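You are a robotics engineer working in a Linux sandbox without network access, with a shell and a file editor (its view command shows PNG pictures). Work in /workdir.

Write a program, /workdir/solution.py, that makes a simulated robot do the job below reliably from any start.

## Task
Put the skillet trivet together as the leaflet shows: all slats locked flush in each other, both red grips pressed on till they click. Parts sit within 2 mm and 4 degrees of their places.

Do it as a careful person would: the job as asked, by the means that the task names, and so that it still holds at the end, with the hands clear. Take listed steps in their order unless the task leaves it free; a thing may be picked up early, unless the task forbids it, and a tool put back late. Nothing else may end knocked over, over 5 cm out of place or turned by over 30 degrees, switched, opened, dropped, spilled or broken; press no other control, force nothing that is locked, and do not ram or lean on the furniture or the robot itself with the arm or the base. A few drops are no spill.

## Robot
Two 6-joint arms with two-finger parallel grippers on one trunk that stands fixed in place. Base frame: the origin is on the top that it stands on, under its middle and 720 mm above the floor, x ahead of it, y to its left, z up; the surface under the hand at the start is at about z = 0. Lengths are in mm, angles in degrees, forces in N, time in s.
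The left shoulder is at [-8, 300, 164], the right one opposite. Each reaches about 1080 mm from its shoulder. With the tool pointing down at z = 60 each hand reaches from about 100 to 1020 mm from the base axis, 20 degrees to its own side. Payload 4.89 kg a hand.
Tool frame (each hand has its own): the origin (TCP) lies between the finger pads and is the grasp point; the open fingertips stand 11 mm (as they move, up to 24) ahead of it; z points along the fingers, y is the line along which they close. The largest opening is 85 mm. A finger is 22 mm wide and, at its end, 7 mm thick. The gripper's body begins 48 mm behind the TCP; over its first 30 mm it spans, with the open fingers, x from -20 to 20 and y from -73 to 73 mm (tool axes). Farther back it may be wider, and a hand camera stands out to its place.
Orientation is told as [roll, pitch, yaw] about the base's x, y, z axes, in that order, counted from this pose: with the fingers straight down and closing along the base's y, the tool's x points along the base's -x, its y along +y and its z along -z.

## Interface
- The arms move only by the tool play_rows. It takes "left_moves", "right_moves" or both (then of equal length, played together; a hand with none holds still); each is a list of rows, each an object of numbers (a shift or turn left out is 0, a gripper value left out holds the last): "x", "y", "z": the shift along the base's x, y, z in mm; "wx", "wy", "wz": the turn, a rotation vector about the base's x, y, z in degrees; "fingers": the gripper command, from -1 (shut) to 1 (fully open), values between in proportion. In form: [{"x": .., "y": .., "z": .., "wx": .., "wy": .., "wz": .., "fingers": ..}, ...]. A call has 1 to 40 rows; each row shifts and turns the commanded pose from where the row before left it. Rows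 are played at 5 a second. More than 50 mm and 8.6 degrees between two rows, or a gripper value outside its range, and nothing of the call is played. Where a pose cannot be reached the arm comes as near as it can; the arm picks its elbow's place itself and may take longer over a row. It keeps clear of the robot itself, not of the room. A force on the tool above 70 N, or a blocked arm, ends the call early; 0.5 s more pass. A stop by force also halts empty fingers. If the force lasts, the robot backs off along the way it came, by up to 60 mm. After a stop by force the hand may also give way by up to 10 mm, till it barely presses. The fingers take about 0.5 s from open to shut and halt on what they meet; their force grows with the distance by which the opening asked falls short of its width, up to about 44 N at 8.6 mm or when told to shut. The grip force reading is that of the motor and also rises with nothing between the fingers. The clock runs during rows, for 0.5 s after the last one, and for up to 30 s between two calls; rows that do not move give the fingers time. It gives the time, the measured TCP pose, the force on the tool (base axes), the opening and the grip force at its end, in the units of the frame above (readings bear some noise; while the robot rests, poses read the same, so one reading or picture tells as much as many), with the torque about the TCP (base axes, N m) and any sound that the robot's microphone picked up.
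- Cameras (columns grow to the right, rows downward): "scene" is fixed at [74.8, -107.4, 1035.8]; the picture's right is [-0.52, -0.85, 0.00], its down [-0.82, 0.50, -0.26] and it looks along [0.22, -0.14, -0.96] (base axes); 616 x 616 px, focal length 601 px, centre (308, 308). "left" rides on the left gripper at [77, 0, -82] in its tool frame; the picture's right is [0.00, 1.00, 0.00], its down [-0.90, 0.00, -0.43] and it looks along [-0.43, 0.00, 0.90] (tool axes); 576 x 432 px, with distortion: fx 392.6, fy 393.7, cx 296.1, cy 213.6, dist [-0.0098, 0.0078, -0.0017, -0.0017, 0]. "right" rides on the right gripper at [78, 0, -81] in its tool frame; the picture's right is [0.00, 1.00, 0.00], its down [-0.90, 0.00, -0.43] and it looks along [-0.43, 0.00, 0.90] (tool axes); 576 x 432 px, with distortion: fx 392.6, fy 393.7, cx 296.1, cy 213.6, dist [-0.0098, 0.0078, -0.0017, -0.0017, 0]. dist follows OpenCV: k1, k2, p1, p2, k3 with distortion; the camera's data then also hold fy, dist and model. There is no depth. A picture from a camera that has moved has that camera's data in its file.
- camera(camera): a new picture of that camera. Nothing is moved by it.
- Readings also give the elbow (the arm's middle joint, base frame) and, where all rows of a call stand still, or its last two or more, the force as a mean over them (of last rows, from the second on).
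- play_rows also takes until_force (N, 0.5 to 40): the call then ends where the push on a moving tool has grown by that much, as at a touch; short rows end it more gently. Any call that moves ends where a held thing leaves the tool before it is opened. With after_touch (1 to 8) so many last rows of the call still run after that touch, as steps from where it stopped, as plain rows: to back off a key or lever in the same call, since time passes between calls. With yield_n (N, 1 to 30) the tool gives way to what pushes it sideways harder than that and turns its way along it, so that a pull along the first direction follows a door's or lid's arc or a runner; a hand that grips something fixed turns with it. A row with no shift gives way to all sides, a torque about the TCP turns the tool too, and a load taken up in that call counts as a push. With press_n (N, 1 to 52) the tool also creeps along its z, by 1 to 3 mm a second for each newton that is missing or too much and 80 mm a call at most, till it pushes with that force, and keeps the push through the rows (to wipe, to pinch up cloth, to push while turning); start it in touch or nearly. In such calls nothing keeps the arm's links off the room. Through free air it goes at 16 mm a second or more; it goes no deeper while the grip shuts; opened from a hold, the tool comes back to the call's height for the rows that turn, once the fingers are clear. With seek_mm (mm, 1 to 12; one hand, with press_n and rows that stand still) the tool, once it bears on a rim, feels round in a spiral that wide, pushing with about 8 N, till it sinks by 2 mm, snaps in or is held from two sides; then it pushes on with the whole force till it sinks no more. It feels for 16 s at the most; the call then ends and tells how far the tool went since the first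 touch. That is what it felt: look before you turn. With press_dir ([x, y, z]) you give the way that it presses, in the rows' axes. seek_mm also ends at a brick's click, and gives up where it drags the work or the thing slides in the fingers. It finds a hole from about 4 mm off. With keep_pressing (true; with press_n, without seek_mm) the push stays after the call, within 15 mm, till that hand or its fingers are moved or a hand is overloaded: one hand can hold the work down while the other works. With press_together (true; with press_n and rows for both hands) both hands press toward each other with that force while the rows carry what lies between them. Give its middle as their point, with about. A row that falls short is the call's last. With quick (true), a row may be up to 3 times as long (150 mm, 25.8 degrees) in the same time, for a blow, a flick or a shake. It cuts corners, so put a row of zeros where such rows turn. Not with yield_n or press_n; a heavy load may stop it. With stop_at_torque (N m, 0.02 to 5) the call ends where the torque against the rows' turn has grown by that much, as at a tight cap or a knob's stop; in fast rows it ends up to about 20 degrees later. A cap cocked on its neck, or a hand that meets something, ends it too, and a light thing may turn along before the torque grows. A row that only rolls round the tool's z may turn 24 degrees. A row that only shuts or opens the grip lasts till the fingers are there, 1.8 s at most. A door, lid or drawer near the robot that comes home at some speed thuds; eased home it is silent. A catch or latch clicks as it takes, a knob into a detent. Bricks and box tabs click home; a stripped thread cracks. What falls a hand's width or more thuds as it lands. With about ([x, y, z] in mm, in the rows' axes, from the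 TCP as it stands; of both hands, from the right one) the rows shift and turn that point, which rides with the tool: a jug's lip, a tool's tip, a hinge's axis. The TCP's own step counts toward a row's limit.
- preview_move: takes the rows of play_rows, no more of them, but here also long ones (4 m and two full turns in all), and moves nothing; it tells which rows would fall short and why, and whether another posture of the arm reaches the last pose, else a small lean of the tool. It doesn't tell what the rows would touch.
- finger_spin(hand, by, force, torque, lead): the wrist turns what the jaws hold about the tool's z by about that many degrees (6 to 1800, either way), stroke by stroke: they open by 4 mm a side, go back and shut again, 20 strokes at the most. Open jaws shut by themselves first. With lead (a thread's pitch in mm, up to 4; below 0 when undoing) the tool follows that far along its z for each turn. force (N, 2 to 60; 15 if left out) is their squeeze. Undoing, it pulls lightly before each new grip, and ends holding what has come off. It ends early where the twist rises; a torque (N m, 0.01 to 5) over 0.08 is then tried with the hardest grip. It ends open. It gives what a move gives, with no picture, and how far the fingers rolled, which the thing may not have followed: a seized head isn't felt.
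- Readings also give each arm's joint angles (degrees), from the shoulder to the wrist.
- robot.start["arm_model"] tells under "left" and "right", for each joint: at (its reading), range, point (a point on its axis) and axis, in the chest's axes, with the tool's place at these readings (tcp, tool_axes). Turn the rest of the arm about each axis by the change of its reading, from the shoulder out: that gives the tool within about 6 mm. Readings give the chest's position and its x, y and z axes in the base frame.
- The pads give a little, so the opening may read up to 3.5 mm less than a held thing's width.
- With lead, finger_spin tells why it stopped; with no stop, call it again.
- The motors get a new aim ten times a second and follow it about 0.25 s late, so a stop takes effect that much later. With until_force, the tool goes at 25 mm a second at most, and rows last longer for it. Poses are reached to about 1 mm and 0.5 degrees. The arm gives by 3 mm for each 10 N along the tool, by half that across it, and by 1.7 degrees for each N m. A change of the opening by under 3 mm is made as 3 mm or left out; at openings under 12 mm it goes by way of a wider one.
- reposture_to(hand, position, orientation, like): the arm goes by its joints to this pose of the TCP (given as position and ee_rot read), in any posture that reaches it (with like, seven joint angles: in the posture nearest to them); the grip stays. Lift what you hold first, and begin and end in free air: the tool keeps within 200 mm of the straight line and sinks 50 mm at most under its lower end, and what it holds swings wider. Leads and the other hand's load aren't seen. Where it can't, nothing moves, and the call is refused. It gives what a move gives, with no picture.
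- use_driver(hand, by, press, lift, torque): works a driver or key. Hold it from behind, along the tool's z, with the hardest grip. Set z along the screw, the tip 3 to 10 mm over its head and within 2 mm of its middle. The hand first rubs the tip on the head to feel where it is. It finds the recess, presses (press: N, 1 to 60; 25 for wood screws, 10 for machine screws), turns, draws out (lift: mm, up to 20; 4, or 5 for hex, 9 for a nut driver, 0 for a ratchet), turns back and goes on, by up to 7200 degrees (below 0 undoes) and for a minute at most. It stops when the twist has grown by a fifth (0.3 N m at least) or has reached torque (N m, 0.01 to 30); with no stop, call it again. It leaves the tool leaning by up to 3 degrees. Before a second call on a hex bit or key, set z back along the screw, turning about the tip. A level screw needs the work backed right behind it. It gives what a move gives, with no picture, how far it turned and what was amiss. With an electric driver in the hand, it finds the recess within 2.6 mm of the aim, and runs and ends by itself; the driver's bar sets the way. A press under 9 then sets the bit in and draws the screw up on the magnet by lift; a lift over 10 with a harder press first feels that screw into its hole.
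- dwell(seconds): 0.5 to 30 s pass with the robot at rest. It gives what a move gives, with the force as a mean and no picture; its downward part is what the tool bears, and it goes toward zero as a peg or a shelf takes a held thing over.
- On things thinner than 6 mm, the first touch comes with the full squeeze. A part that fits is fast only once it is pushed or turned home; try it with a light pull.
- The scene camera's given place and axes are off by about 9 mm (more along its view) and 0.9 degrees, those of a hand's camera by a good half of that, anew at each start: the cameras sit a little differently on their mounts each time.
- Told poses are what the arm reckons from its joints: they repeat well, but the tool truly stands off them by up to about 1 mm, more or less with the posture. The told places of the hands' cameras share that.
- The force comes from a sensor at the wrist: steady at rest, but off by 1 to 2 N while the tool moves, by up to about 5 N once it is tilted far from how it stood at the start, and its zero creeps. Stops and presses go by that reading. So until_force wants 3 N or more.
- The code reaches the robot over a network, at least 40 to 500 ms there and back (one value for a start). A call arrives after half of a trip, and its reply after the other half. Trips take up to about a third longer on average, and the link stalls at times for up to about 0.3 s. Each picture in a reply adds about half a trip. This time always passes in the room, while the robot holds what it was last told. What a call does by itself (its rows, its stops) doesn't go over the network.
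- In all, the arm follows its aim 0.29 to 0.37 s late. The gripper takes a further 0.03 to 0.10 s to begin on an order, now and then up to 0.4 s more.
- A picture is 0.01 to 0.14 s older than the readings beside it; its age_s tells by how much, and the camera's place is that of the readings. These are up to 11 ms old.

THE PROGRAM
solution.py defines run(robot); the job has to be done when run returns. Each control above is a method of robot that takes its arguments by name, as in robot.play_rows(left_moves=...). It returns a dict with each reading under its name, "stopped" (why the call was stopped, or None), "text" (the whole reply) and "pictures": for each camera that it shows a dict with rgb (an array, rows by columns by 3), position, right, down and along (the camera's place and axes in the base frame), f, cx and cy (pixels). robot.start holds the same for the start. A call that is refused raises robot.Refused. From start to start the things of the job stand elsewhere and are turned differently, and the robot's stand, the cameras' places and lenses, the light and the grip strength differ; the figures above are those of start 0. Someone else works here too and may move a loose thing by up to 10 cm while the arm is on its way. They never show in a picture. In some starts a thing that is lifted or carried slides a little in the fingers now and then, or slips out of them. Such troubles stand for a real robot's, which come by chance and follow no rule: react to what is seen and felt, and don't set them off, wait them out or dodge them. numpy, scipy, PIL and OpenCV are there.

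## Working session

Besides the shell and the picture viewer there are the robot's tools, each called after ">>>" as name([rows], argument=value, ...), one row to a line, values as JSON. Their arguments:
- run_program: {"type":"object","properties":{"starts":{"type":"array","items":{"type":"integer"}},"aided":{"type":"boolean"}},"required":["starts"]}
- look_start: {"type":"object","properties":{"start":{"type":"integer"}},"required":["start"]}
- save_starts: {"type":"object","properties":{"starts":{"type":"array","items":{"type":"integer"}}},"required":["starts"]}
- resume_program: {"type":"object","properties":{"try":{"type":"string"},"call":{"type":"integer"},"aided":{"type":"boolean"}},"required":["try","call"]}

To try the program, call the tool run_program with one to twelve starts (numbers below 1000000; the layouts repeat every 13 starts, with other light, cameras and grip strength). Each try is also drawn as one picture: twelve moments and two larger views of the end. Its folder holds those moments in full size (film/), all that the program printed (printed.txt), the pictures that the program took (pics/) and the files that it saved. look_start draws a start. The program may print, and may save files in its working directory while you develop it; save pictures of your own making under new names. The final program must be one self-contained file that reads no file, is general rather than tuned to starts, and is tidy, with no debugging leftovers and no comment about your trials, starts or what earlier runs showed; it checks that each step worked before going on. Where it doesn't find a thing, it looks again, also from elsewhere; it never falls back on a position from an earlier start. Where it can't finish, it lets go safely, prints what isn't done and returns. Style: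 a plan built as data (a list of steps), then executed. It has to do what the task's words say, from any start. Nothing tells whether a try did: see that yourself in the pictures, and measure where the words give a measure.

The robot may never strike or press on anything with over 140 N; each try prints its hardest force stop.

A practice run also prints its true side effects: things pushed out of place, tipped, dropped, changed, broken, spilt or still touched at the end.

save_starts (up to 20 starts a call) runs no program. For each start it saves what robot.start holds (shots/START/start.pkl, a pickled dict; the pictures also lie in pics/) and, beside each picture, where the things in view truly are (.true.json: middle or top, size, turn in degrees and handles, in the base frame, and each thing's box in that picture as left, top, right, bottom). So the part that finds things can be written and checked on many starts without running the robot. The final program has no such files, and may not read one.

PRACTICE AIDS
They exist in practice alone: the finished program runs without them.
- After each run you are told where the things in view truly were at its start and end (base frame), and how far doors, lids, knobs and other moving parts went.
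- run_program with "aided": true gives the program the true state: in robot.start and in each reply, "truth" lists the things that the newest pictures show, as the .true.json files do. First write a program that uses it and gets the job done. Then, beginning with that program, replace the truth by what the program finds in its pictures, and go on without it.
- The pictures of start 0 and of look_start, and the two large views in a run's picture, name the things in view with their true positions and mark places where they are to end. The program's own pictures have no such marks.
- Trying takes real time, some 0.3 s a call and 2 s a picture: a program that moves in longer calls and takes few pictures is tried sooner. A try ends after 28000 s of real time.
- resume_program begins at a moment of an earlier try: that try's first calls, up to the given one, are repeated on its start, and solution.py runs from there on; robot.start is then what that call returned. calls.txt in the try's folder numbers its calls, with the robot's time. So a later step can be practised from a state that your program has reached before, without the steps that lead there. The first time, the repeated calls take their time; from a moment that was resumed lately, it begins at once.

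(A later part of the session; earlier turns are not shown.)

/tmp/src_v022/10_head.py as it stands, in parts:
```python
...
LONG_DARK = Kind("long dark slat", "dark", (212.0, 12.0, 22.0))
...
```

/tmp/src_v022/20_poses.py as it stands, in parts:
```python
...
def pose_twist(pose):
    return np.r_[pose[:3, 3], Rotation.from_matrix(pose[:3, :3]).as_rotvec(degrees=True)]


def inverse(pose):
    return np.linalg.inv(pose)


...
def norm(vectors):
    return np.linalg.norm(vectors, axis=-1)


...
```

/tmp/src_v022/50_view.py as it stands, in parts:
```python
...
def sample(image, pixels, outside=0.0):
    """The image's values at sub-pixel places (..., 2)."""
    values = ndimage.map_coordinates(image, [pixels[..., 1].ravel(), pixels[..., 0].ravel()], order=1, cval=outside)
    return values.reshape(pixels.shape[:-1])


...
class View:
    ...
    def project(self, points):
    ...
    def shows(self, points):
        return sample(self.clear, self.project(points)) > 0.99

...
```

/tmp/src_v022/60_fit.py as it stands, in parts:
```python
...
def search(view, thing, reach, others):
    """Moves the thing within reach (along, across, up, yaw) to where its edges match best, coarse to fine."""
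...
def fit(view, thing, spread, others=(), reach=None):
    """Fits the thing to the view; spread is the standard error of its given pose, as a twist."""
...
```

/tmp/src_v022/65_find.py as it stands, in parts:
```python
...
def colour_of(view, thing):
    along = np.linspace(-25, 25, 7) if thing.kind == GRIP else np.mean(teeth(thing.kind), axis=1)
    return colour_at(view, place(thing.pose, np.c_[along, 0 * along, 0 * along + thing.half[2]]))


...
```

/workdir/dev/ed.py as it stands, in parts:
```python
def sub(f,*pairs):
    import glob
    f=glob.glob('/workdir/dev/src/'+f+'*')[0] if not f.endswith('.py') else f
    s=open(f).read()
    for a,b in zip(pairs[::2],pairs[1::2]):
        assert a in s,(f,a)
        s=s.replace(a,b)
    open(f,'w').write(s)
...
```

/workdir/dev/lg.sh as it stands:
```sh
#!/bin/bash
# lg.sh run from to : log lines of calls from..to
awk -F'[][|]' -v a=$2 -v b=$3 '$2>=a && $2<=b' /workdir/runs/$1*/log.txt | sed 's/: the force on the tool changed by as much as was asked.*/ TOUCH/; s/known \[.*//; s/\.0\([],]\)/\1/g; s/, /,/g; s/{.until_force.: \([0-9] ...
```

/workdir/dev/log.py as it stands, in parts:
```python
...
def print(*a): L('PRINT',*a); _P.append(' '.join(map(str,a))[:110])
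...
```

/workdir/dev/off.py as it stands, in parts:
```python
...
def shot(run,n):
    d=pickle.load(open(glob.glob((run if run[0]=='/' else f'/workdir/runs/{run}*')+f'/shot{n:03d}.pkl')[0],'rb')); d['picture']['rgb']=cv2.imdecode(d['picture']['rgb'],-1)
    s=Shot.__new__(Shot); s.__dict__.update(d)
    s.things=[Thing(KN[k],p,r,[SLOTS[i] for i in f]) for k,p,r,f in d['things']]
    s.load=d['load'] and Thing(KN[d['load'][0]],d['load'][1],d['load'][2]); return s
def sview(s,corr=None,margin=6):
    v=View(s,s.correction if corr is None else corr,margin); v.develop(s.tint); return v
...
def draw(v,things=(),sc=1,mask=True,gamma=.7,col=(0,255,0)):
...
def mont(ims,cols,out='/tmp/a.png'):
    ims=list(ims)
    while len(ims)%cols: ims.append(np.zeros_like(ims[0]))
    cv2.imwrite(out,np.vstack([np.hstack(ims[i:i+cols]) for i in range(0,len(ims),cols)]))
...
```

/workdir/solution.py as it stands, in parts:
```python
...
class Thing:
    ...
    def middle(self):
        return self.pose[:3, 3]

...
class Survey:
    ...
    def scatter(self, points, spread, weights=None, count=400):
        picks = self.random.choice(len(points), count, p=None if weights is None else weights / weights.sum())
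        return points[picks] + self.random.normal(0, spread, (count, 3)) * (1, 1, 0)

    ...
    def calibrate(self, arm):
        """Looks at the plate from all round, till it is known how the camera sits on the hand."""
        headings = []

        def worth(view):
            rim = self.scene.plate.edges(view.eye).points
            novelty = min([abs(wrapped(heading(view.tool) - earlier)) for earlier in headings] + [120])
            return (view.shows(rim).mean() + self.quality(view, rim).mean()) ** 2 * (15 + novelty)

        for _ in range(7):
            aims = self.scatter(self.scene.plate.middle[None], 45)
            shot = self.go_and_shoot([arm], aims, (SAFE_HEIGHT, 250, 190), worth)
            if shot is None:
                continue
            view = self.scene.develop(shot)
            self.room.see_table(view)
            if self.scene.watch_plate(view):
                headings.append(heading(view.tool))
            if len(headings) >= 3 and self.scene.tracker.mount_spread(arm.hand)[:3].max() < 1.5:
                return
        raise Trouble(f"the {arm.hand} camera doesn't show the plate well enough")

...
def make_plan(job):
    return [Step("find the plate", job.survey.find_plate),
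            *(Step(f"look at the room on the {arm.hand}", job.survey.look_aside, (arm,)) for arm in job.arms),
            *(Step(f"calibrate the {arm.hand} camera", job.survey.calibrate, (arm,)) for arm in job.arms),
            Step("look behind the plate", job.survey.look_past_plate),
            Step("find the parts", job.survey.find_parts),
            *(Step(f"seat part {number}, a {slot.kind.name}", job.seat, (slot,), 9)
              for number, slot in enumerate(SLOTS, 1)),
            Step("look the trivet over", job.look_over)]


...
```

```bash
cd /workdir; grep "SHOT" runs/022_start60/log.txt | awk -F'[][|]' '$2==486||$2==526||$2==555||($2>572&&$2<610)' | cut -c1-100; cat dev/src/60_fit.py
```

```text
[486|770] SHOT 69 right [606.4, -533.9, 91.9, 12.2, -0.0, -21.5]
[526|819] SHOT 77 right [578.0, -527.6, 92.1, 22.2, -0.1, -21.9]
[555|851] SHOT 82 right [629.0, -544.3, 93.9, 12.2, -14.5, -24.5]
[574|875] SHOT 86 right [497.2, -451.2, 340.5, -0.1, 0.1, -86.5]
[577|879] SHOT 87 right [552.9, -440.1, 339.6, -0.1, 11.9, -48.0]
[580|882] SHOT 88 right [593.3, -355.6, 339.1, 0.2, 11.9, -55.8]
[585|889] SHOT 89 right [514.4, -704.3, 259.8, 0.2, 23.9, 67.5]
[588|892] SHOT 90 right [484.6, -584.7, 230.3, -0.3, -0.1, 65.5]
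[591|897] SHOT 91 left [433.6, -304.8, 229.7, -0.2, 0.0, -89.0]
[603|917] SHOT 92 right [439.9, -622.6, 85.7, -0.2, -30.2, -86.2]
[607|920] SHOT 93 right [515.0, -681.3, 86.1, 0.3, -30.0, -42.1]
# ---------------------------------------------------------------- fitting a thing's edges to a picture

PROFILE_STEP = 0.5      # px
FAINTEST_EDGE = 0.05    # relative fall of a channel for each px


class Probe:
    """A thing's edges that a view shows, and how their pixels move with the thing's pose."""

    def __init__(self, view, thing, others):
        edges = thing.edges(view.eye)
        self.whole = edges
        keep = view.shows(edges.points + 1.5 * edges.outward) & view.shows(edges.points - 1.5 * edges.outward)
        for other in others:
            keep &= ~other.hides(view.eye, edges.points + 1.5 * edges.outward)
        if thing.kind == PLATE:
            for block in thing.blocks():
                outside = edges.points + 1.5 * edges.outward
                keep &= ~block.hides(view.eye, outside) | (block.distance(edges.points) < 0.1)
        self.view, self.edges = view, edges.only(keep)
        points = self.edges.points
        self.pixels = view.project(points)
        slopes = np.stack([view.project(points + 0.1 * axis) - self.pixels for axis in np.eye(3)], -1) / 0.1
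        tangents = unit(dot(slopes, self.edges.tangents[:, None]))
        normals = np.c_[tangents[:, 1], -tangents[:, 0]]
        self.normals = normals * np.sign(dot(normals, dot(slopes, self.edges.outward[:, None])))[:, None]
        gain = np.einsum("ni,nij->nj", self.normals, slopes) @ thing.pose[:3, :3]
        self.scale = norm(gain)
        self.slack = self.edges.slack * self.scale
        self.jacobian = np.c_[gain, np.radians(np.cross(place(inverse(thing.pose), points), gain))]

    def profiles(self, width):
        """Offsets in px along each edge's normal, and how steeply the picture falls there."""
        steps = int(width / PROFILE_STEP) + 8
        offsets = np.arange(-steps, steps + 1) * PROFILE_STEP
        pixels = self.pixels[:, None] + offsets[:, None] * self.normals[:, None]
        values = np.zeros(pixels.shape[:2], np.float32)
        for channel in np.unique(self.edges.channel):
            rows = self.edges.channel == channel
            values[rows] = sample(self.view.channels[channel], pixels[rows])
        fall = -ndimage.gaussian_filter1d(values, 1.6, axis=1, order=1) / PROFILE_STEP
        fall = np.where(self.edges.channel[:, None] == CONTRAST, np.abs(fall), fall)
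        fall *= ndimage.minimum_filter1d(sample(self.view.clear, pixels), 9, axis=1) > 0.99
        level = ndimage.maximum_filter1d(np.abs(values), 13, axis=1) + 15
        return offsets, fall, level * np.where(self.edges.channel == TOOTH, 0.4, 1.0)[:, None]

    def residuals(self, window):
        """How many px outside its expected place each edge is found, and whether it is found."""
        window = window + 0.6 * self.slack
        offsets, fall, level = self.profiles(2.5 * window.max())
        peak = (fall[:, 1:-1] >= fall[:, :-2]) & (fall[:, 1:-1] > fall[:, 2:])
        peak &= fall[:, 1:-1] > FAINTEST_EDGE * level[:, 1:-1]
        appeal = peak * fall[:, 1:-1] * np.exp(-0.5 * (offsets[1:-1] / window[:, None]) ** 2)
        rows, best = np.arange(len(fall)), appeal.argmax(1) + 1
        before, at, after = (fall[rows, best + k] for k in (-1, 0, 1))
        found = offsets[best] + PROFILE_STEP * 0.5 * (before - after) / np.minimum(before - 2 * at + after, -1e-6)
        return found, (appeal.max(1) > 0) & (np.abs(found) < 2.5 * window)


@dataclass
class Fit:
    """A thing where a picture shows it, and how well the picture bears that out."""
    thing: Thing
    in_view: float = 0.0        # share of its edges that the picture could show
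    support: float = 0.0        # share of these that are there
    ends_found: int = 0
    ends_missing: int = 0
    evidence: float = 0.0       # edges that are there, less those that aren't
    rows: np.ndarray = None     # whitened equations: rows @ twist = misfit
    misfit: np.ndarray = None

    @property
    def good(self):
        enough = 0.05 if self.thing.kind == PLATE else 0.15
        return self.support > 0.6 and self.in_view > enough and self.ends_found >= self.ends_missing


def search(view, thing, reach, others):
    """Moves the thing within reach (along, across, up, yaw) to where its edges match best, coarse to fine."""
    reach = np.array(reach, float)
    for _ in range(3):
        probe = Probe(view, thing, others)
        if len(probe.pixels) < 8:
            break
        sight = place(inverse(thing.pose), view.eye) - place(inverse(thing.pose), probe.edges.points).mean(0)
        moves = np.eye(6)[[0, 1, 2, 5]]
        moves[2, :2] = sight[:2] / max(sight[2], 0.5 * norm(sight))
        jacobian = probe.jacobian @ moves.T
        sweep = np.abs(jacobian).max(0) * reach
        counts = np.clip(np.rint(sweep), [1, 1, 0, 1], [7, 7, 2, 5]).astype(int)
        coarseness = (sweep / np.maximum(counts, 1)).max()
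        offsets, fall, level = probe.profiles(sweep.sum())
        strength = np.clip(fall / level - 0.02, 0, 0.16)
        strength = ndimage.maximum_filter1d(strength, 1 + 2 * int(0.8 * coarseness), axis=1)
        strength = ndimage.gaussian_filter1d(strength, 0.5 + 0.5 * coarseness, axis=1)
        grid = np.stack(np.meshgrid(*(np.arange(-n, n + 1) / max(n, 1) for n in counts)), -1).reshape(-1, 4)
        columns = np.rint(((grid * reach) @ jacobian.T - offsets[0]) / PROFILE_STEP).astype(int)
        score = strength[np.arange(len(strength)), columns] @ (np.sqrt(probe.edges.weight) / (1 + probe.edges.slack))
        best = grid[np.argmax(score * (1 - 0.01 * dot(grid, grid)))]
        thing = thing.at(thing.pose @ twist_pose(best * reach @ moves))
        reach *= np.minimum(1.3 / np.maximum(counts, 1), 1)
        if coarseness < 1.5:
            break
    return thing


def fit(view, thing, spread, others=(), reach=None):
    """Fits the thing to the view; spread is the standard error of its given pose, as a twist."""
    spread = np.array(spread, float)
    given = thing.pose
    others = [block for other in others for block in other.blocks()]
    thing = search(view, thing, 2.5 * spread[[0, 1, 2, 5]] if reach is None else reach, others)
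    for window in (2.5, 2.0, 1.5, 1.5):
        probe = Probe(view, thing, others)
        if len(probe.pixels) < 8:
            return Fit(thing)
        offsets, found = probe.residuals(window)
        noise = 0.35 + 0.08 * probe.scale + probe.slack
        weight = np.sqrt(found * probe.edges.weight / (1 + (offsets / (0.5 * window + noise)) ** 4)) / noise
        rows, misfit = probe.jacobian * weight[:, None], offsets * weight
        covariance = np.linalg.inv(rows.T @ rows + np.diag(spread ** -2))
        step = covariance @ (rows.T @ misfit + pose_twist(inverse(thing.pose) @ given) / spread ** 2)
        thing = thing.at(thing.pose @ twist_pose(step))
    there = found & (np.abs(offsets - probe.jacobian @ step) < 1.2 + 0.4 * probe.scale + 1.5 * probe.slack)
    weight, end, whole = probe.edges.weight, probe.edges.end, probe.whole
    shown = [way for way in (-1, 1) if weight[end == way].sum() > 0.4 * whole.weight[whole.end == way].sum()]
    ends_found = sum(np.average(there[end == way], weights=weight[end == way]) > 0.35 for way in shown)
    support, rim = np.average(there, weights=np.sqrt(weight)), probe.edges.channel == RIM
    if weight[rim].sum() > 1.5:
        support = min(support, there[rim].mean() + 0.15)
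    basis, triangle = np.linalg.qr(rows)
    return Fit(thing, len(weight) / len(whole.weight), support, ends_found, len(shown) - ends_found,
               np.sqrt(weight) @ (there - 0.6), triangle, basis.T @ misfit - triangle @ step)
```

```bash
cd /workdir; cat > /tmp/t1.py <<'E'
exec(open('/workdir/dev/off.py').read())
ims=[]
for n in (69,77,82):
    s=shot('022_start60',n); v=sview(s)
    p=min([t for t in s.things if t.kind==LONG_DARK],key=lambda t:norm(t.middle-(580,-519,11)))
    f=fit(v,p,(1,1,.5,.3,.3,.6),[],reach=(5,5,1.5,2.5))
    top=p.top(); top=top[v.shows(top)]
    print(n,f.in_view,f.support,f.ends_found,f.ends_missing,f.good,pose_twist(inverse(p.pose)@f.thing.pose),colour_of(v,f.thing),len(top),sample(v.table,v.project(top)).mean() if len(top) else None)
    ims.append(draw(v,[f.thing]))
mont(ims,3)
E
OMP_NUM_THREADS=1 python3 /tmp/t1.py; grep -n "def colour_of" -A16 dev/src/65_find.py; sed -n '/def develop/,$p' dev/src/50_view.py
```

```text
69 0.6129032258064516 0.8416473100309976 0 1 False [-0.   -0.11 -0.13 -0.02 -0.   -0.09] dark 16 0.0
77 0.5564516129032258 0.840371813148156 0 1 False [-0.   -0.22 -0.12 -0.02 -0.01 -0.16] dark 11 0.0
82 0.532258064516129 0.8334046988428137 0 1 False [-0.    0.06 -0.1  -0.01  0.02 -0.01] dark 12 0.0
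42:def colour_of(view, thing):
43-    along = np.linspace(-25, 25, 7) if thing.kind == GRIP else np.mean(teeth(thing.kind), axis=1)
44-    return colour_at(view, place(thing.pose, np.c_[along, 0 * along, 0 * along + thing.half[2]]))
45-
46-
47-def looks_right(view, thing):
48-    """Whether the thing's top has its colour, and is toothed just where it should be."""
49-    if colour_of(view, thing) != thing.kind.colour:
50-        return False
51-    if thing.kind == GRIP or thing.roll == ON_SIDE:
52-        return True
53-    along = np.arange(6 - thing.half[0], thing.half[0] - 6)
54-    top = place(thing.pose, np.c_[along, 0 * along, 0 * along + thing.half[2]])
55-    along, top = along[view.shows(top)], top[view.shows(top)]
56-    shade = np.log(sample(view.channels[TOOTH], view.project(top)) + 6)
57-    ripple = (shade - ndimage.gaussian_filter1d(shade, 10, mode="nearest")) * np.exp(2j * np.pi * along / PITCH)
58-    ripple = abs(ripple.mean())
    def develop(self, table_tint):
        """Works out the colour channels against the table's own blue, as it is seen here or was seen before."""
        self.table_tint = table_tint
        rgb = self.rgb.astype(np.float32)
        logs = np.log(cv2.GaussianBlur(rgb, (0, 0), 1.3) + 6)
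        blue, green = logs[..., 2] - logs[..., 0], logs[..., 1] - logs[..., 0]
        lit = (self.clear > 0) & (logs[..., 1] > np.log(45))
        bluest = np.percentile(blue[lit], 90) if lit.any() else 0.0
        if self.table_tint is None or bluest > self.table_tint[0] - 0.12:
            table = lit & (np.abs(blue - bluest + 0.04) < 0.08)
            self.table_tint = (np.median(blue[table]), np.median(green[table])) if table.any() else (0.35, 0.2)
        self.warmth = self.table_tint[0] - blue
        self.yellow = green - self.table_tint[1] + 0.55 * self.warmth
        self.light = logs[..., 1]
        self.yellow = np.where(self.light > np.log(238), np.maximum(self.yellow, 0.1), self.yellow)     # overexposed
        self.table = ((self.warmth < 0.2) & (self.light > np.log(30)) & (self.yellow < 0.15)
                      & (self.clear > 0)).astype(np.float32)
        r, g, b = np.moveaxis(cv2.GaussianBlur(rgb, (0, 0), 0.7), -1, 0)
        warm = r - b * np.exp(-self.table_tint[0])
        self.channels = [warm, -b, r - g * np.exp(0.35 - self.table_tint[1]), b, warm]

    def shows(self, points):
        return sample(self.clear, self.project(points)) > 0.99

    def from_above(self, images, height, step=2.0, radius=430.0):
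        """The images as a map of the level plane at height, and the place of the map's first cell."""
        lean = self.pose[:2, 2] / max(-self.pose[2, 2], 0.5)
        radius = min(radius, 1.1 * (self.eye[2] - height) + 60)
        origin = self.eye[:2] + 0.8 * lean * (self.eye[2] - height) - radius
        cells = np.arange(0, 2 * radius, step)
        points = np.stack(np.meshgrid(origin[0] + cells, origin[1] + cells, [height], indexing="ij"), -1)[:, :, 0]
        pixels = self.project(points).astype(np.float32)
        return [cv2.remap(image, pixels, None, cv2.INTER_LINEAR) for image in images], origin
```

View /tmp/a.png

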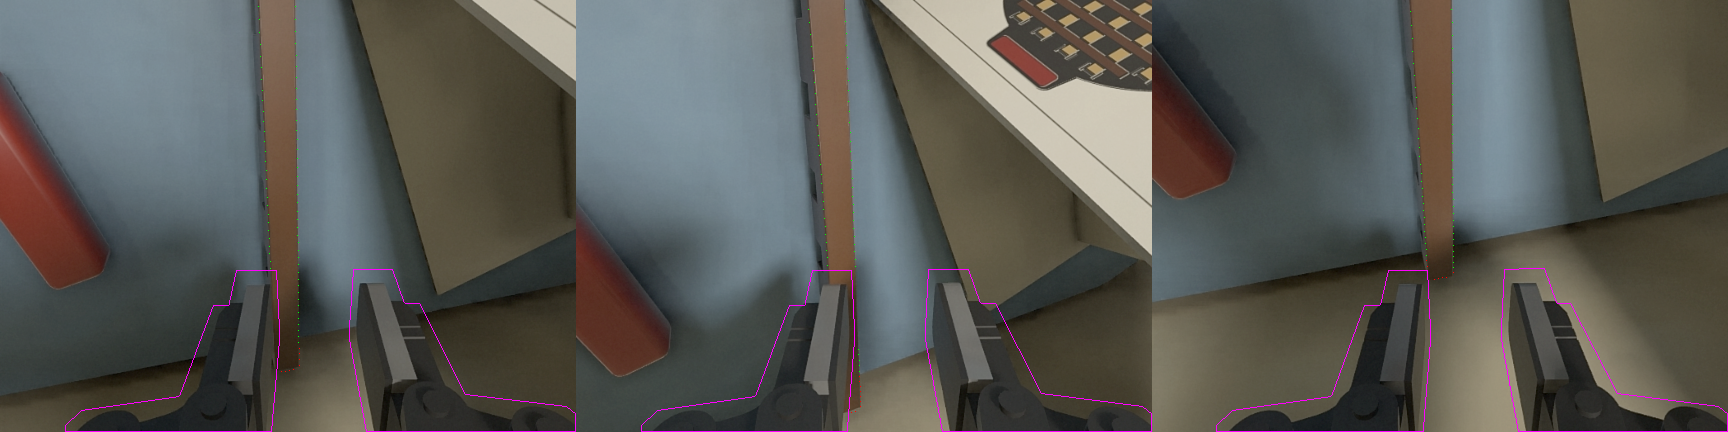

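```bash
cd /workdir; cat > /tmp/t2.py <<'E'
import glob,re,numpy as np
for f in sorted(glob.glob('/workdir/runs/0[12]?_start*/log.txt')):
    if f.split('/')[-2][:3]<'019': continue
    L=open(f).read().split('\n')
    for i,l in enumerate(L):
        m=re.match(r"\[(\d+)\|\d+\]\s+([lr]) (\d+) \{'until_force': 8\} (\[.*?\]) (\[.*?\]) F (\[.*?\]) gap ([\d.]+)(.*)",l)
        if m and 8<abs(eval(m[5])[0])<30:
            n=re.search(r"(\[[^|]*?\]) (\[.*?\]) F (\[.*?\]) gap ([\d.]+)(.*)",L[i+1])
            print(f.split('/')[-2],m[1],eval(m[4])[2],eval(m[5])[:2],'T' if m[8].strip() else '',n and (eval(n[1])[2],n[3],n[4],n[5][40:70]))
E
python3 /tmp/t2.py
```

```text
019_start13 232 33.9 [-22.1, 0.0]  (33.9, '[-1.0, 0.4, -1.3]', '12.0', '')
019_start15 485 38.0 [11.9, 0.0]  None
019_start15 558 33.5 [22.1, 0.0]  (33.6, '[-0.8, -0.2, 1.0]', '11.9', '')
019_start19 473 36.6 [-12.6, 14.7]  (36.7, '[0.9, 1.9, 1.4]', '11.9', '')
019_start19 547 34.3 [22.1, 0.1]  (35.3, '[-2.3, 1.6, 4.3]', '24.1', '')
019_start21 262 34.6 [12.2, -0.3]  (34.9, '[-1.0, -0.3, 2.2]', '12.0', '')
019_start23 278 34.5 [-12.0, -0.2]  (34.7, '[0.0, 0.8, 0.4]', '12.0', '')
020_start14 208 34.4 [-22.3, -0.1]  (34.9, '[0.9, 0.2, 1.1]', '12.0', '')
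020_start14 287 34.0 [-12.0, -0.1]  (34.0, '[0.6, 0.4, 0.0]', '12.0', '')
020_start26 230 34.1 [-22.2, 0.1]  (34.2, '[0.6, 0.9, 1.0]', '12.1', '')
020_start28 383 33.8 [-22.0, -0.2]  (34.7, '[-0.1, 0.3, 3.7]', '12.4', '')
020_start30 539 33.3 [-22.1, 0.0]  (35.0, '[0.5, 1.2, 3.7]', '24.0', '')
020_start32 451 34.7 [-22.0, 0.2]  (35.2, '[0.8, -0.4, 2.8]', '11.9', '')
020_start34 249 34.4 [12.1, 0.0]  (34.6, '[0.8, 0.0, 2.0]', '12.1', '')
020_start36 320 35.8 [-12.2, 0.0]  (36.1, '[0.0, 0.2, 1.5]', '12.0', '')
020_start37 275 34.9 [-12.0, 0.0]  (35.0, '[-0.4, 0.2, 0.6]', '12.2', '')
020_start37 489 34.5 [-12.1, -0.2]  (35.3, '[-0.8, -0.2, 1.0]', '12.2', '')
021_start32 502 36.7 [12.2, -15.0]  (36.7, '[0.1, -0.4, 1.2]', '12.2', '')
021_start32 584 34.4 [-21.8, -0.1]  (35.7, '[0.3, 0.3, 3.6]', '23.4', '')
021_start43 635 33.9 [-11.8, -0.1]  (34.7, '[0.0, -0.1, 3.0]', '22.8', '')
021_start45 418 36.4 [12.3, -14.8]  (36.5, '[-0.1, -0.4, 1.1]', '12.1', '')
021_start45 498 33.5 [22.2, 0.1]  (34.9, '[-0.9, -0.2, 3.7]', '23.9', '')
021_start47 264 34.2 [12.0, -0.3]  (34.9, '[0.4, 0.4, 1.5]', '11.9', '')
021_start47 479 35.1 [12.1, -0.2]  (35.3, '[-0.1, -0.1, 0.9]', '11.9', '')
021_start49 498 34.8 [-12.0, -0.1]  (35.7, '[0.4, -0.5, 1.7]', '12.0', '')
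021_start50 248 35.0 [-11.8, 0.0]  (35.3, '[-0.5, -0.5, 0.8]', '12.0', '')
021_start52 222 33.6 [-21.9, 0.3]  (33.6, '[-1.7, 0.4, -1.5]', '12.0', '')
021_start52 362 34.9 [-11.9, -0.1]  (35.4, '[-1.1, -0.1, 2.2]', '12.0', '')
021_start54 346 33.8 [-22.0, 0.2]  (33.6, '[-0.2, -0.3, 0.8]', '12.1', '')
021_start58 476 34.0 [-22.3, 0.2]  (33.9, '[0.1, -0.3, -1.0]', '11.9', '')
021_start58 569 36.3 [12.2, 14.5]  (37.5, '[0.4, -1.4, 3.2]', '22.7', '')
022_start47 253 35.4 [-11.6, 0.1]  (35.5, '[-0.1, 0.2, 0.3]', '11.9', '')
022_start47 340 35.8 [12.2, 0.0]  (35.9, '[0.8, 0.2, 0.0]', '12.5', '')
022_start47 509 34.8 [11.9, 0.1]  (35.4, '[0.9, 0.4, 1.9]', '11.9', '')
022_start57 481 36.2 [-12.4, 14.4]  (36.3, '[2.0, -0.6, 0.1]', '12.0', '')
022_start60 270 34.9 [12.1, 0.0]  (35.0, '[-0.2, 0.9, 0.4]', '12.0', '')
022_start60 597 35.8 [24.9, -28.0]  (35.8, '[0.0, 1.4, -0.3]', '12.0', '')
022_start60 708 34.5 [-12.0, -0.3]  (35.0, '[0.4, -0.8, 2.5]', '12.0', '')
022_start62 274 34.9 [-12.1, 0.2]  (35.4, '[-1.2, -0.2, 1.9]', '12.1', '')
022_start62 562 35.9 [-12.3, 14.7]  (37.9, '[-1.1, -0.2, 5.3]', '22.4', '')
022_start62 609 33.2 [11.9, 0.0]  (33.9, '[0.1, -0.8, 1.1]', '23.1', '')
022_start63 256 34.4 [-12.0, 0.1]  (34.5, '[-0.1, -0.6, 1.2]', '12.0', '')
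022_start65 232 34.6 [-21.7, 0.0]  (35.1, '[0.1, -0.8, 1.2]', '12.0', 'e on the tool passed its limit')
022_start65 264 36.4 [22.7, 13.8]  (36.3, '[0.3, -0.8, 1.5]', '12.0', '')
022_start71 690 37.2 [12.6, -14.7]  (37.3, '[0.3, 0.5, 1.1]', '12.5', '')
022_start71 769 34.2 [-22.2, -0.1]  (35.7, '[0.1, -0.9, 3.5]', '23.7', '')
```

```bash
cd /workdir; W=150 dev/lg.sh 022_start60 24 62 | grep "SHOT\|plate\|PRINT\|STEP"; echo; W=150 dev/lg.sh 022_start71 412 426 | grep -v "parts \|park\|route"; echo;  W=150 dev/lg.sh 022_start65 64 75 | grep -v "parts \|park\|route\| + "
```

```text
[24|40] SHOT 7 left [281.3,-243.3,340,0.1,11.9,-61.4]
[24|40]    plate 0.70 0.99 p(287.5,-320.9,4.0)@0.0 err[0.5,-0.9,1] 
[29|48] SHOT 8 left [315.5,-400.2,340.9,-0.1,12.1,77.5]
[29|48]    plate 0.75 1.00 p(287.3,-320.7,4.0)@0.0 err[0.3,-0.7,1] 
[32|52] SHOT 9 left [263.8,-346.6,339.3,-0.2,24,12.4]
[32|52]    plate 0.68 1.00 p(287.3,-320.4,4.0)@-0.2 err[0.3,-0.4,0.8] 
[39|63] SHOT 10 left [344.7,-291.3,340.2,0.2,12.1,-126.7]
[39|63]    plate 0.87 1.00 p(287.1,-320.4,4.0)@-0.4 err[0.1,-0.4,0.6] 
[42|68] SHOT 11 left [278.6,-355.8,339.7,-0.1,12.2,137.3]
[42|68]    plate 0.98 1.00 p(287.1,-320.3,4.0)@-0.6 err[0.1,-0.3,0.4] 
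[47|73] SHOT 12 left [254.7,-330.6,340.3,0.3,23.9,163]
[47|73]    plate 0.97 0.99 p(287.1,-320.3,4.0)@-0.6 err[0.1,-0.3,0.4] 
[47|73] PRINT calibrate the left camera: the left camera doesn't show the plate well enough
[58|85] SHOT 13 left [302,-308,338.7,-0.1,24.2,150.6]
[58|85]    plate 0.90 1.00 p(287.1,-320.2,4.0)@-0.6 err[0.1,-0.2,0.4] 
[61|91] SHOT 14 left [317.4,-191.9,341.2,0.1,11.9,-100.7]
[61|91]    plate 0.89 1.00 p(287.1,-320.2,4.0)@-0.6 err[0.1,-0.2,0.4] 

[412|625]   l 3  [316.7,-258.5,84] [0,0,179.9] F [0.5,-0.4,-0.9] gap 0.0  
[412|625] PRESS left False
[414|628]   l 8  [338.9,-234.1,230.2] [0.2,24.1,148.7] F [-0.2,-0.3,-0.7] gap 0.0  
[415|628] SHOT 58 left [338.9,-234.1,230.2,0.2,24.1,148.7]
[415|628]    plate 0.79 0.96 p(316.5,-309.5,4.0)@-90.0 err[-0.5,0.5,-0] 
[415|628] CHECK 6 True 0.86 0.83 ends 1,0 [-0.65 -0.56 -0.01  0.01  0.   -0.05]
[415|628] STEP seat part 8,a long dark slat
[416|630]   r 3  [433.9,-355,380.5] [0,0,-15.3] F [-0.2,0.2,0.6] gap 25.9  
[418|634]   l 12  [596.4,110.4,380] [0.1,0.1,-174.6] F [-0.1,-0.9,-1] gap 0.0  
[420|636]   r 10  [495.4,-593.4,92.2] [0.2,10,9.7] F [-0.1,0.5,0.6] gap 25.9  
[422|636] SHOT 59 right [495.4,-593.4,92.2,0.2,10,9.7]
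[422|636]    plate None 
[422|636]    - lds(525.8,-588,11.0)@9.8 lost 1
[423|640]   r 12 uf8 [495.3,-593.1,35.1] [0.1,10.1,9.7] F [-0.2,0.3,1.3] gap 25.9  
[424|642]   r 3  [495.4,-593.1,35.1] [0.1,10,9.7] F [-0.3,0.1,1.4] gap 0.0  
[424|642] PRINT seat part 8,a long dark slat: the fingers didn't get hold of the long dark slat
[425|643]   r 4  [495.7,-593.2,123.6] [0.1,10,9.7] F [0.2,0.2,0.6] gap 0.0  

[64|112]   l 3  [591.5,326,379] [0,0.1,-142] F [0.2,0.6,0.1] gap 25.5  
[66|116]   r 15  [304.4,-128.9,499.7] [0,-0.1,77.4] F [0,0.7,-0.2] gap 85.2  
[68|119]   l 12  [365.8,24.8,101.3] [0,-0.3,-102.1] F [0.5,0.4,0] gap 25.5  
[70|120]   l 3  [325,31,91.1] [0,0,-88.8] F [0,0.6,-0.2] gap 25.5  
[72|120] SHOT 17 left [325,31,91.1,0,0,-88.8]
[72|120]    plate None 
[72|120]    - lps(325.2,-3.3,11.0)@-88.7 lost 1
[73|124]   l 12 uf8 [325.3,30.4,39.6] [-0.2,0,-88.8] F [0.2,0.4,2.4] gap 25.5 stopped in row 12 (left hand) TOUCH
[73|124] PRINT seat part 1,a long pale slat: the fingers met something beside the long pale slat
[74|126]   l 3  [325,30.5,39.4] [-0.2,0,-88.8] F [-0.5,0.2,0.2] gap 32.4  
[75|127]   l 4  [325.1,30.7,121.5] [-0.2,0,-88.8] F [0.3,0.6,-0.2] gap 32.4  
```

```bash
cd /workdir; awk -F'[][|]' '$2>=20 && $2<=75' runs/022_start60/log.txt | grep "   plate\|STEP" | sed 's/.*known//' | cut -c1-90; cat dev/src/70_track.py | sed -n '1,60p'; for d in runs/02[012]_*; do echo -n "$(awk '/STEP calibrate the left/{s=1} /STEP calibrate the right/{s=2} /STEP look behind/{s=0} s&&/SHOT/{n[s]++} END{print n[1]"/"n[2]}' $d/log.txt) "; done
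```

```text
 [-4.83 -2.65 -8.15  0.33  0.27 -0.44] 4.81
 [-6.46 -2.56 -7.1  -0.07  0.09 -0.37] 3.1
 [-6.49 -3.   -7.04 -0.1   0.06 -0.39] 2.64
 [-5.91 -2.71 -7.18 -0.06 -0.01 -0.19] 2.36
 [-5.72 -3.1  -7.15 -0.08 -0.01  0.01] 1.95
 [-4.77 -3.46 -7.12 -0.11 -0.12  0.13] 1.61
 [-4.61 -3.57 -7.11 -0.12 -0.14  0.14] 1.5
 [-4.66 -3.68 -7.14 -0.13 -0.13  0.12] 1.42
 [-4.75 -3.61 -7.14 -0.12 -0.12  0.2 ] 1.32
 [-4.49 -3.53 -7.12 -0.12 -0.14  0.26] 1.22
[64|97] STEP calibrate the right camera
 [-2.26 -6.78  9.08 -0.24 -0.78  0.81] 2.08
 [-2.68 -5.88  9.31 -0.08 -0.71  0.92] 1.68
# ---------------------------------------------------------------- where things are, and how the cameras sit

HANDS = ("left", "right")
MOUNT_SPREAD = np.array([6.0, 6.0, 8.0, 0.9, 0.9, 0.9])       # of a camera on its mount
POSTURE_SPREAD = np.array([0.35, 0.35, 0.35, 0.07, 0.07, 0.07])   # of the hand, anew in each posture
MODEL_SPREAD = np.array([0.15, 0.15, 0.3, 0.05, 0.05, 0.06])      # of a fit beyond its own noise
ANYWHERE = (100.0, 100.0, 30.0)
SURPRISE = 45.0


class Tracker:
    """A Kalman filter over both cameras' mounts, the error of the newest view, and (x, y, yaw) of each thing."""

    VIEW = slice(12, 18)

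    def __init__(self):
        self.state = np.zeros(18)
        self.covariance = np.diag(np.r_[MOUNT_SPREAD, MOUNT_SPREAD, POSTURE_SPREAD] ** 2)
        self.cells = {}

    @staticmethod
    def mount(hand):
        return slice(6 * HANDS.index(hand), 6 * HANDS.index(hand) + 6)

    def correction(self, hand):
        return self.state[self.mount(hand)].copy()

    def mount_spread(self, hand):
        return np.sqrt(np.diag(self.covariance)[self.mount(hand)])

    def forget(self, cells, spread):
        self.covariance[cells, :] = 0
        self.covariance[:, cells] = 0
        self.covariance[cells, cells] = np.diag(np.square(spread))

    def new_view(self):
        self.state[self.VIEW] = 0
        self.forget(self.VIEW, POSTURE_SPREAD)

    def put(self, thing, spread=ANYWHERE):
        """Starts the thing's track anew from its present pose."""
        if thing not in self.cells:
            self.cells[thing] = slice(len(self.state), len(self.state) + 3)
            self.state, self.covariance = np.pad(self.state, (0, 3)), np.pad(self.covariance, (0, 3))
        self.state[self.cells[thing]] = *thing.middle[:2], heading(thing.pose)
        self.forget(self.cells[thing], spread)

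    def drop(self, thing):
        self.cells.pop(thing, None)

    @staticmethod
    def pose_for(thing, cells):
        x, y, yaw = cells
        return level_pose(x, y, thing.middle[2], yaw - heading(thing.pose)) @ shift(*-thing.middle) @ thing.pose

    def expected(self, view, thing, seen_pose):
        """The twist from seen_pose to where the view should show the thing, and its slopes by the state."""
        flip = turn("z", 180 if abs(wrapped(heading(seen_pose) - heading(thing.pose))) > 90 else 0)
        front = inverse(seen_pose) @ view.pose
        mount, cells = self.mount(view.hand), self.cells[thing]
5/4 4/4 6/4 5/5 6/5 4/3 4/5 5/5 6/3 7/4 6/4 6/6 4/5 6/4 4/5 7/4 5/5 6/4 6/6 4/5 5/3 7/3 4/5 4/4 6/4 5/3 3/5 7/4 5/3 5/3 10/3 7/4 3/5 7/4 4/4 4/3 
```

```bash
cd /workdir; python3 - <<'E'
exec(open('/workdir/dev/ed.py').read())
sub('99','job.seat, (slot,), 9)','job.seat, (slot,), 12)')
sub('82','''        for _ in range(7):
            aims = self.scatter(self.scene.plate.middle[None], 45)''','''        for _ in range(12):
            aims = self.scatter(self.scene.plate.middle[None], 45)''')
E
python3 dev/build.py; python3 dev/lint.py; awk 'length>120' solution.py; wc -l solution.py; grep -n "open(\|pickle\|truth\|import " solution.py; sed -n '1,/def develop/p' dev/src/50_view.py; cat dev/src/84_strays.py
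```

```text
2675 lines
2675 solution.py
5:from collections import deque
6:from dataclasses import dataclass, field, replace
7:from functools import lru_cache, partial
8:from itertools import chain, islice, product
10:import cv2
11:import numpy as np
12:from scipy import ndimage
13:from scipy.sparse.csgraph import dijkstra
14:from scipy.spatial import ConvexHull
15:from scipy.spatial.distance import cdist
16:from scipy.spatial.transform import Rotation
# ---------------------------------------------------------------- pictures

def camera_pose(picture):
    pose = shift(*picture["position"])
    left, _, right = np.linalg.svd(np.c_[picture["right"], picture["down"], picture["along"]])
    pose[:3, :3] = left @ right
    return pose


def sample(image, pixels, outside=0.0):
    """The image's values at sub-pixel places (..., 2)."""
    values = ndimage.map_coordinates(image, [pixels[..., 1].ravel(), pixels[..., 0].ravel()], order=1, cval=outside)
    return values.reshape(pixels.shape[:-1])


class Shot:
    """What a hand's camera was pointed at: the picture, its told pose, and the robot's shape just then."""

    def __init__(self, arm, other, picture, tool=None):
        self.hand, self.picture = arm.hand, picture
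        self.tool = arm.tool if tool is None else tool
        self.told = self.tool @ arm.mount
        between = box_corners((-16, -arm.gap, -90), (11, arm.gap, finger_reach(arm.gap))) * (1, 0.5, 1)
        self.boxes = [place(self.tool, box) for box in finger_boxes(arm.gap) + [between] * (arm.load is not None)]
        centres, radii = arm.links(self.tool).spheres(("foot", "column", "shoulder", "upper", "elbow", "forearm"))
        self.centres, self.radii = map(np.concatenate, zip((centres[0], radii), other.spheres()))


class View:
    """A shot through a corrected camera, with the channels in which the things stand out."""

    def __init__(self, shot, correction, margin):
        picture = shot.picture
        self.hand, self.told, self.tool = shot.hand, shot.told, shot.tool
        self.focal = np.array([picture["f"], picture.get("fy", picture["f"])])
        self.centre = np.array([picture["cx"], picture["cy"]])
        self.distortion = picture.get("dist", np.zeros(5))
        self.pose = self.told @ twist_pose(correction)
        self.eye = self.pose[:3, 3]
        self.rgb = np.asarray(picture["rgb"])
        self.mask_robot(shot.boxes, shot.centres, shot.radii, margin)

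    def depth(self, points):
        return (points - self.eye) @ self.pose[:3, 2]

    def project(self, points):
        own = (points - self.eye) @ self.pose[:3, :3]
        flat = np.clip(own[..., :2] / np.maximum(own[..., 2:], 1e-3), -4, 4)
        x, y = flat[..., 0], flat[..., 1]
        k1, k2, p1, p2, k3 = self.distortion
        r2 = np.minimum(x * x + y * y, 2.0)
        radial = 1 + r2 * (k1 + r2 * (k2 + r2 * k3))
        bent = np.stack([x * radial + 2 * p1 * x * y + p2 * (r2 + 2 * x * x),
                         y * radial + 2 * p2 * x * y + p1 * (r2 + 2 * y * y)], -1)
        return bent * self.focal + self.centre

    def paint(self, mask, corners, value):
        """Fills the outline of a convex body in mask."""
        if self.depth(corners).min() > 5:
            cv2.fillConvexPoly(mask, cv2.convexHull(self.project(corners).round().astype(np.int32)), value)

    def mask_robot(self, boxes, centres, radii, margin):
        """Leaves out the pixels that show the given boxes and spheres of the robot, and margin px more."""
        self.clear = np.ones(self.rgb.shape[:2], np.float32)
        for box in boxes:
            self.paint(self.clear, box, 0)
        around = np.radians(np.arange(0, 360, 30))[:, None, None]
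        sight = centres - self.eye
        first = unit(np.cross(sight, self.pose[:3, 0]))
        second = np.cross(unit(sight), first)
        rings = centres + 1.1 * radii[:, None] * (np.cos(around) * first + np.sin(around) * second)
        ahead = (self.depth(rings).min(0) > 5) & (norm(sight) > 1.5 * radii)
        for outline in self.project(rings[:, ahead]).round().astype(np.int32).transpose(1, 0, 2):
            cv2.fillConvexPoly(self.clear, outline.copy(), 0)
        self.clear = cv2.erode(self.clear, np.ones((2 * margin + 1, 2 * margin + 1), np.uint8))

    def develop(self, table_tint):
# ---------------------------------------------------------------- finding a part that doesn't lie flat on the table

VOXEL = 4.0


def colour_votes(view, colour, scene):
    """From 1 where a pixel has that colour to -1 where not; 0 where something may hide a stray part of that colour."""
    plate = np.zeros_like(view.clear)
    for outline in plate_outline(3):
        view.paint(plate, place(scene.plate.pose, outline), 1)
    grey = view.warmth[plate * view.clear * (1 - view.table) > 0]
    least = np.where(plate > 0, np.percentile(grey, 15) + 0.15 if len(grey) > 2000 else 0.55, 0.36)
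    hue = {"red": view.yellow < -0.13, "dark": np.abs(view.yellow + 0.03) < 0.1, "pale": view.yellow > 0.068}[colour]
    votes = ndimage.grey_opening(np.where(hue, np.clip((view.warmth - least) / 0.07, -1, 1), -1), (4, 4))
    other = (1 - plate) * (1 - view.table)
    for block in (block for thing in scene.things for block in thing.blocks()):
        view.paint(other, block.corners(2.0), 0)
        if block.kind.colour == colour:
            view.paint(votes, block.corners(2.0), 0)
    broad = ndimage.grey_opening(other * view.clear, int(45 * view.focal[0] / view.eye[2]))
    broad = ndimage.binary_dilation(broad, iterations=30, mask=other > 0)
    return votes * view.clear * ~broad


def rested(stray, scene):
    """The stray, raised and tilted as little as keeps it out of the table and of the known things."""
    lifts, tilts = np.array(list(product(range(17), range(-8, 9)))).T
    poses = np.array([shift(z=lift) @ stray.pose @ turn("y", tilt * 60 / stray.half[0])
                      for lift, tilt in zip(lifts, tilts)])
    underside = place_each(poses, np.linspace(2 - stray.half[0], stray.half[0] - 2, 50)[:, None] * (1, 0, 0)
                           - stray.half[2] * UP)
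    gaps = np.min([underside[..., 2]] + [solid.distance(underside) for thing in scene.things
                                         for solid in thing.solids()], axis=(0, 2))
    return stray.at(poses[np.argmin(lifts ** 2 + 0.4 * tilts ** 2 + 300 * np.minimum(gaps + 0.5, 0) ** 2)])


def locate(views, lost, centre, reach, scene):
    """The lost part where the views together show its colour round centre, at any height and slant, or None."""
    low = np.r_[centre[:2] - reach, -12]
    voxels = low + VOXEL * np.moveaxis(np.indices((int(2 * reach / VOXEL),) * 2 + (22,)), 0, -1)
    pro = contra = 0
    for view in views:
        votes = sample(colour_votes(view, lost.kind.colour, scene), view.project(voxels))
        pro, contra = pro + np.maximum(votes, 0), contra - np.minimum(votes, 0)
    evidence = (pro - 2 * contra) / np.maximum(pro + contra, min(0.6 * len(views), 3.6))
    points = voxels[(evidence > 0.4) & (pro > 1.2)]
    if len(points) < 10:
        return None
    length = lost.kind.size[0] - 8

    def bears_out(middles, ways):
        line = middles[:, None] + ways[:, None] * np.linspace(-length / 2, length / 2, 40)[:, None]
        return ndimage.map_coordinates(evidence, np.moveaxis((line - low) / VOXEL, -1, 0), order=1, cval=-1).mean(1)

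    random = np.random.default_rng(3)
    first = points[random.integers(len(points), size=40000)]
    chords = points[random.integers(len(points), size=40000)] - first
    usable = (np.abs(norm(chords) - 0.65 * length) < 0.35 * length) & (np.abs(chords[:, 2]) < 0.45 * norm(chords))
    first, chords = first[usable][:6000], chords[usable][:6000]
    if not len(first):
        return None
    slides = random.uniform(-0.5, 0.5, len(first)) * (length - norm(chords))
    middles = first + chords / 2 + unit(chords) * slides[:, None]
    best = bears_out(middles, unit(chords)).argmax()
    middle, way = middles[best], unit(chords[best])
    for _ in range(3):
        body = points[segment_distance(points[None], *(middle + [[-0.5], [0.5]] * way * length)[:, None])[0] < 17]
        if len(body) < 10:
            return None
        way = np.linalg.svd(body - body.mean(0), full_matrices=False)[2][0]
        middles = body.mean(0) + np.outer(np.arange(-40, 41), way)
        middle = middles[ndimage.gaussian_filter1d(bears_out(middles, way[None]), 3).argmax()]
    if bears_out(middle[None], way[None])[0] < 0.3:
        return None
    slope = np.arcsin(way[2]) * (0.3 if lost.kind == GRIP else 1.0)
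    pose = shift(*middle) @ turn("ZY", np.degrees([np.arctan2(way[1], way[0]), -slope]))
    return rested(Thing(lost.kind, pose, UPRIGHT if lost.kind == GRIP else ON_SIDE), scene)


def find_stray(survey, lost, centre, reach):
    """Finds the lost part from the survey's last shots and from more that show it from its sides."""
    scene = survey.scene
    views = [scene.develop(shot) for shot in survey.shots]
    stray = views and locate(views, lost, centre, reach, scene)
    for side in (-1, 1) if stray else ():
        def worth(view):
            aside = side * sideways(view, stray.top())
            return view.shows(stray.top()).mean() ** 2 * np.exp(-((aside - 0.55) / 0.25) ** 2)

        shot = survey.go_and_shoot(survey.arms, survey.scatter(stray.middle[None], 70), (180, 230), worth)
        views += [scene.develop(shot)] if shot else []
    return locate(views, stray, stray.middle, 150, scene) if stray else None
```

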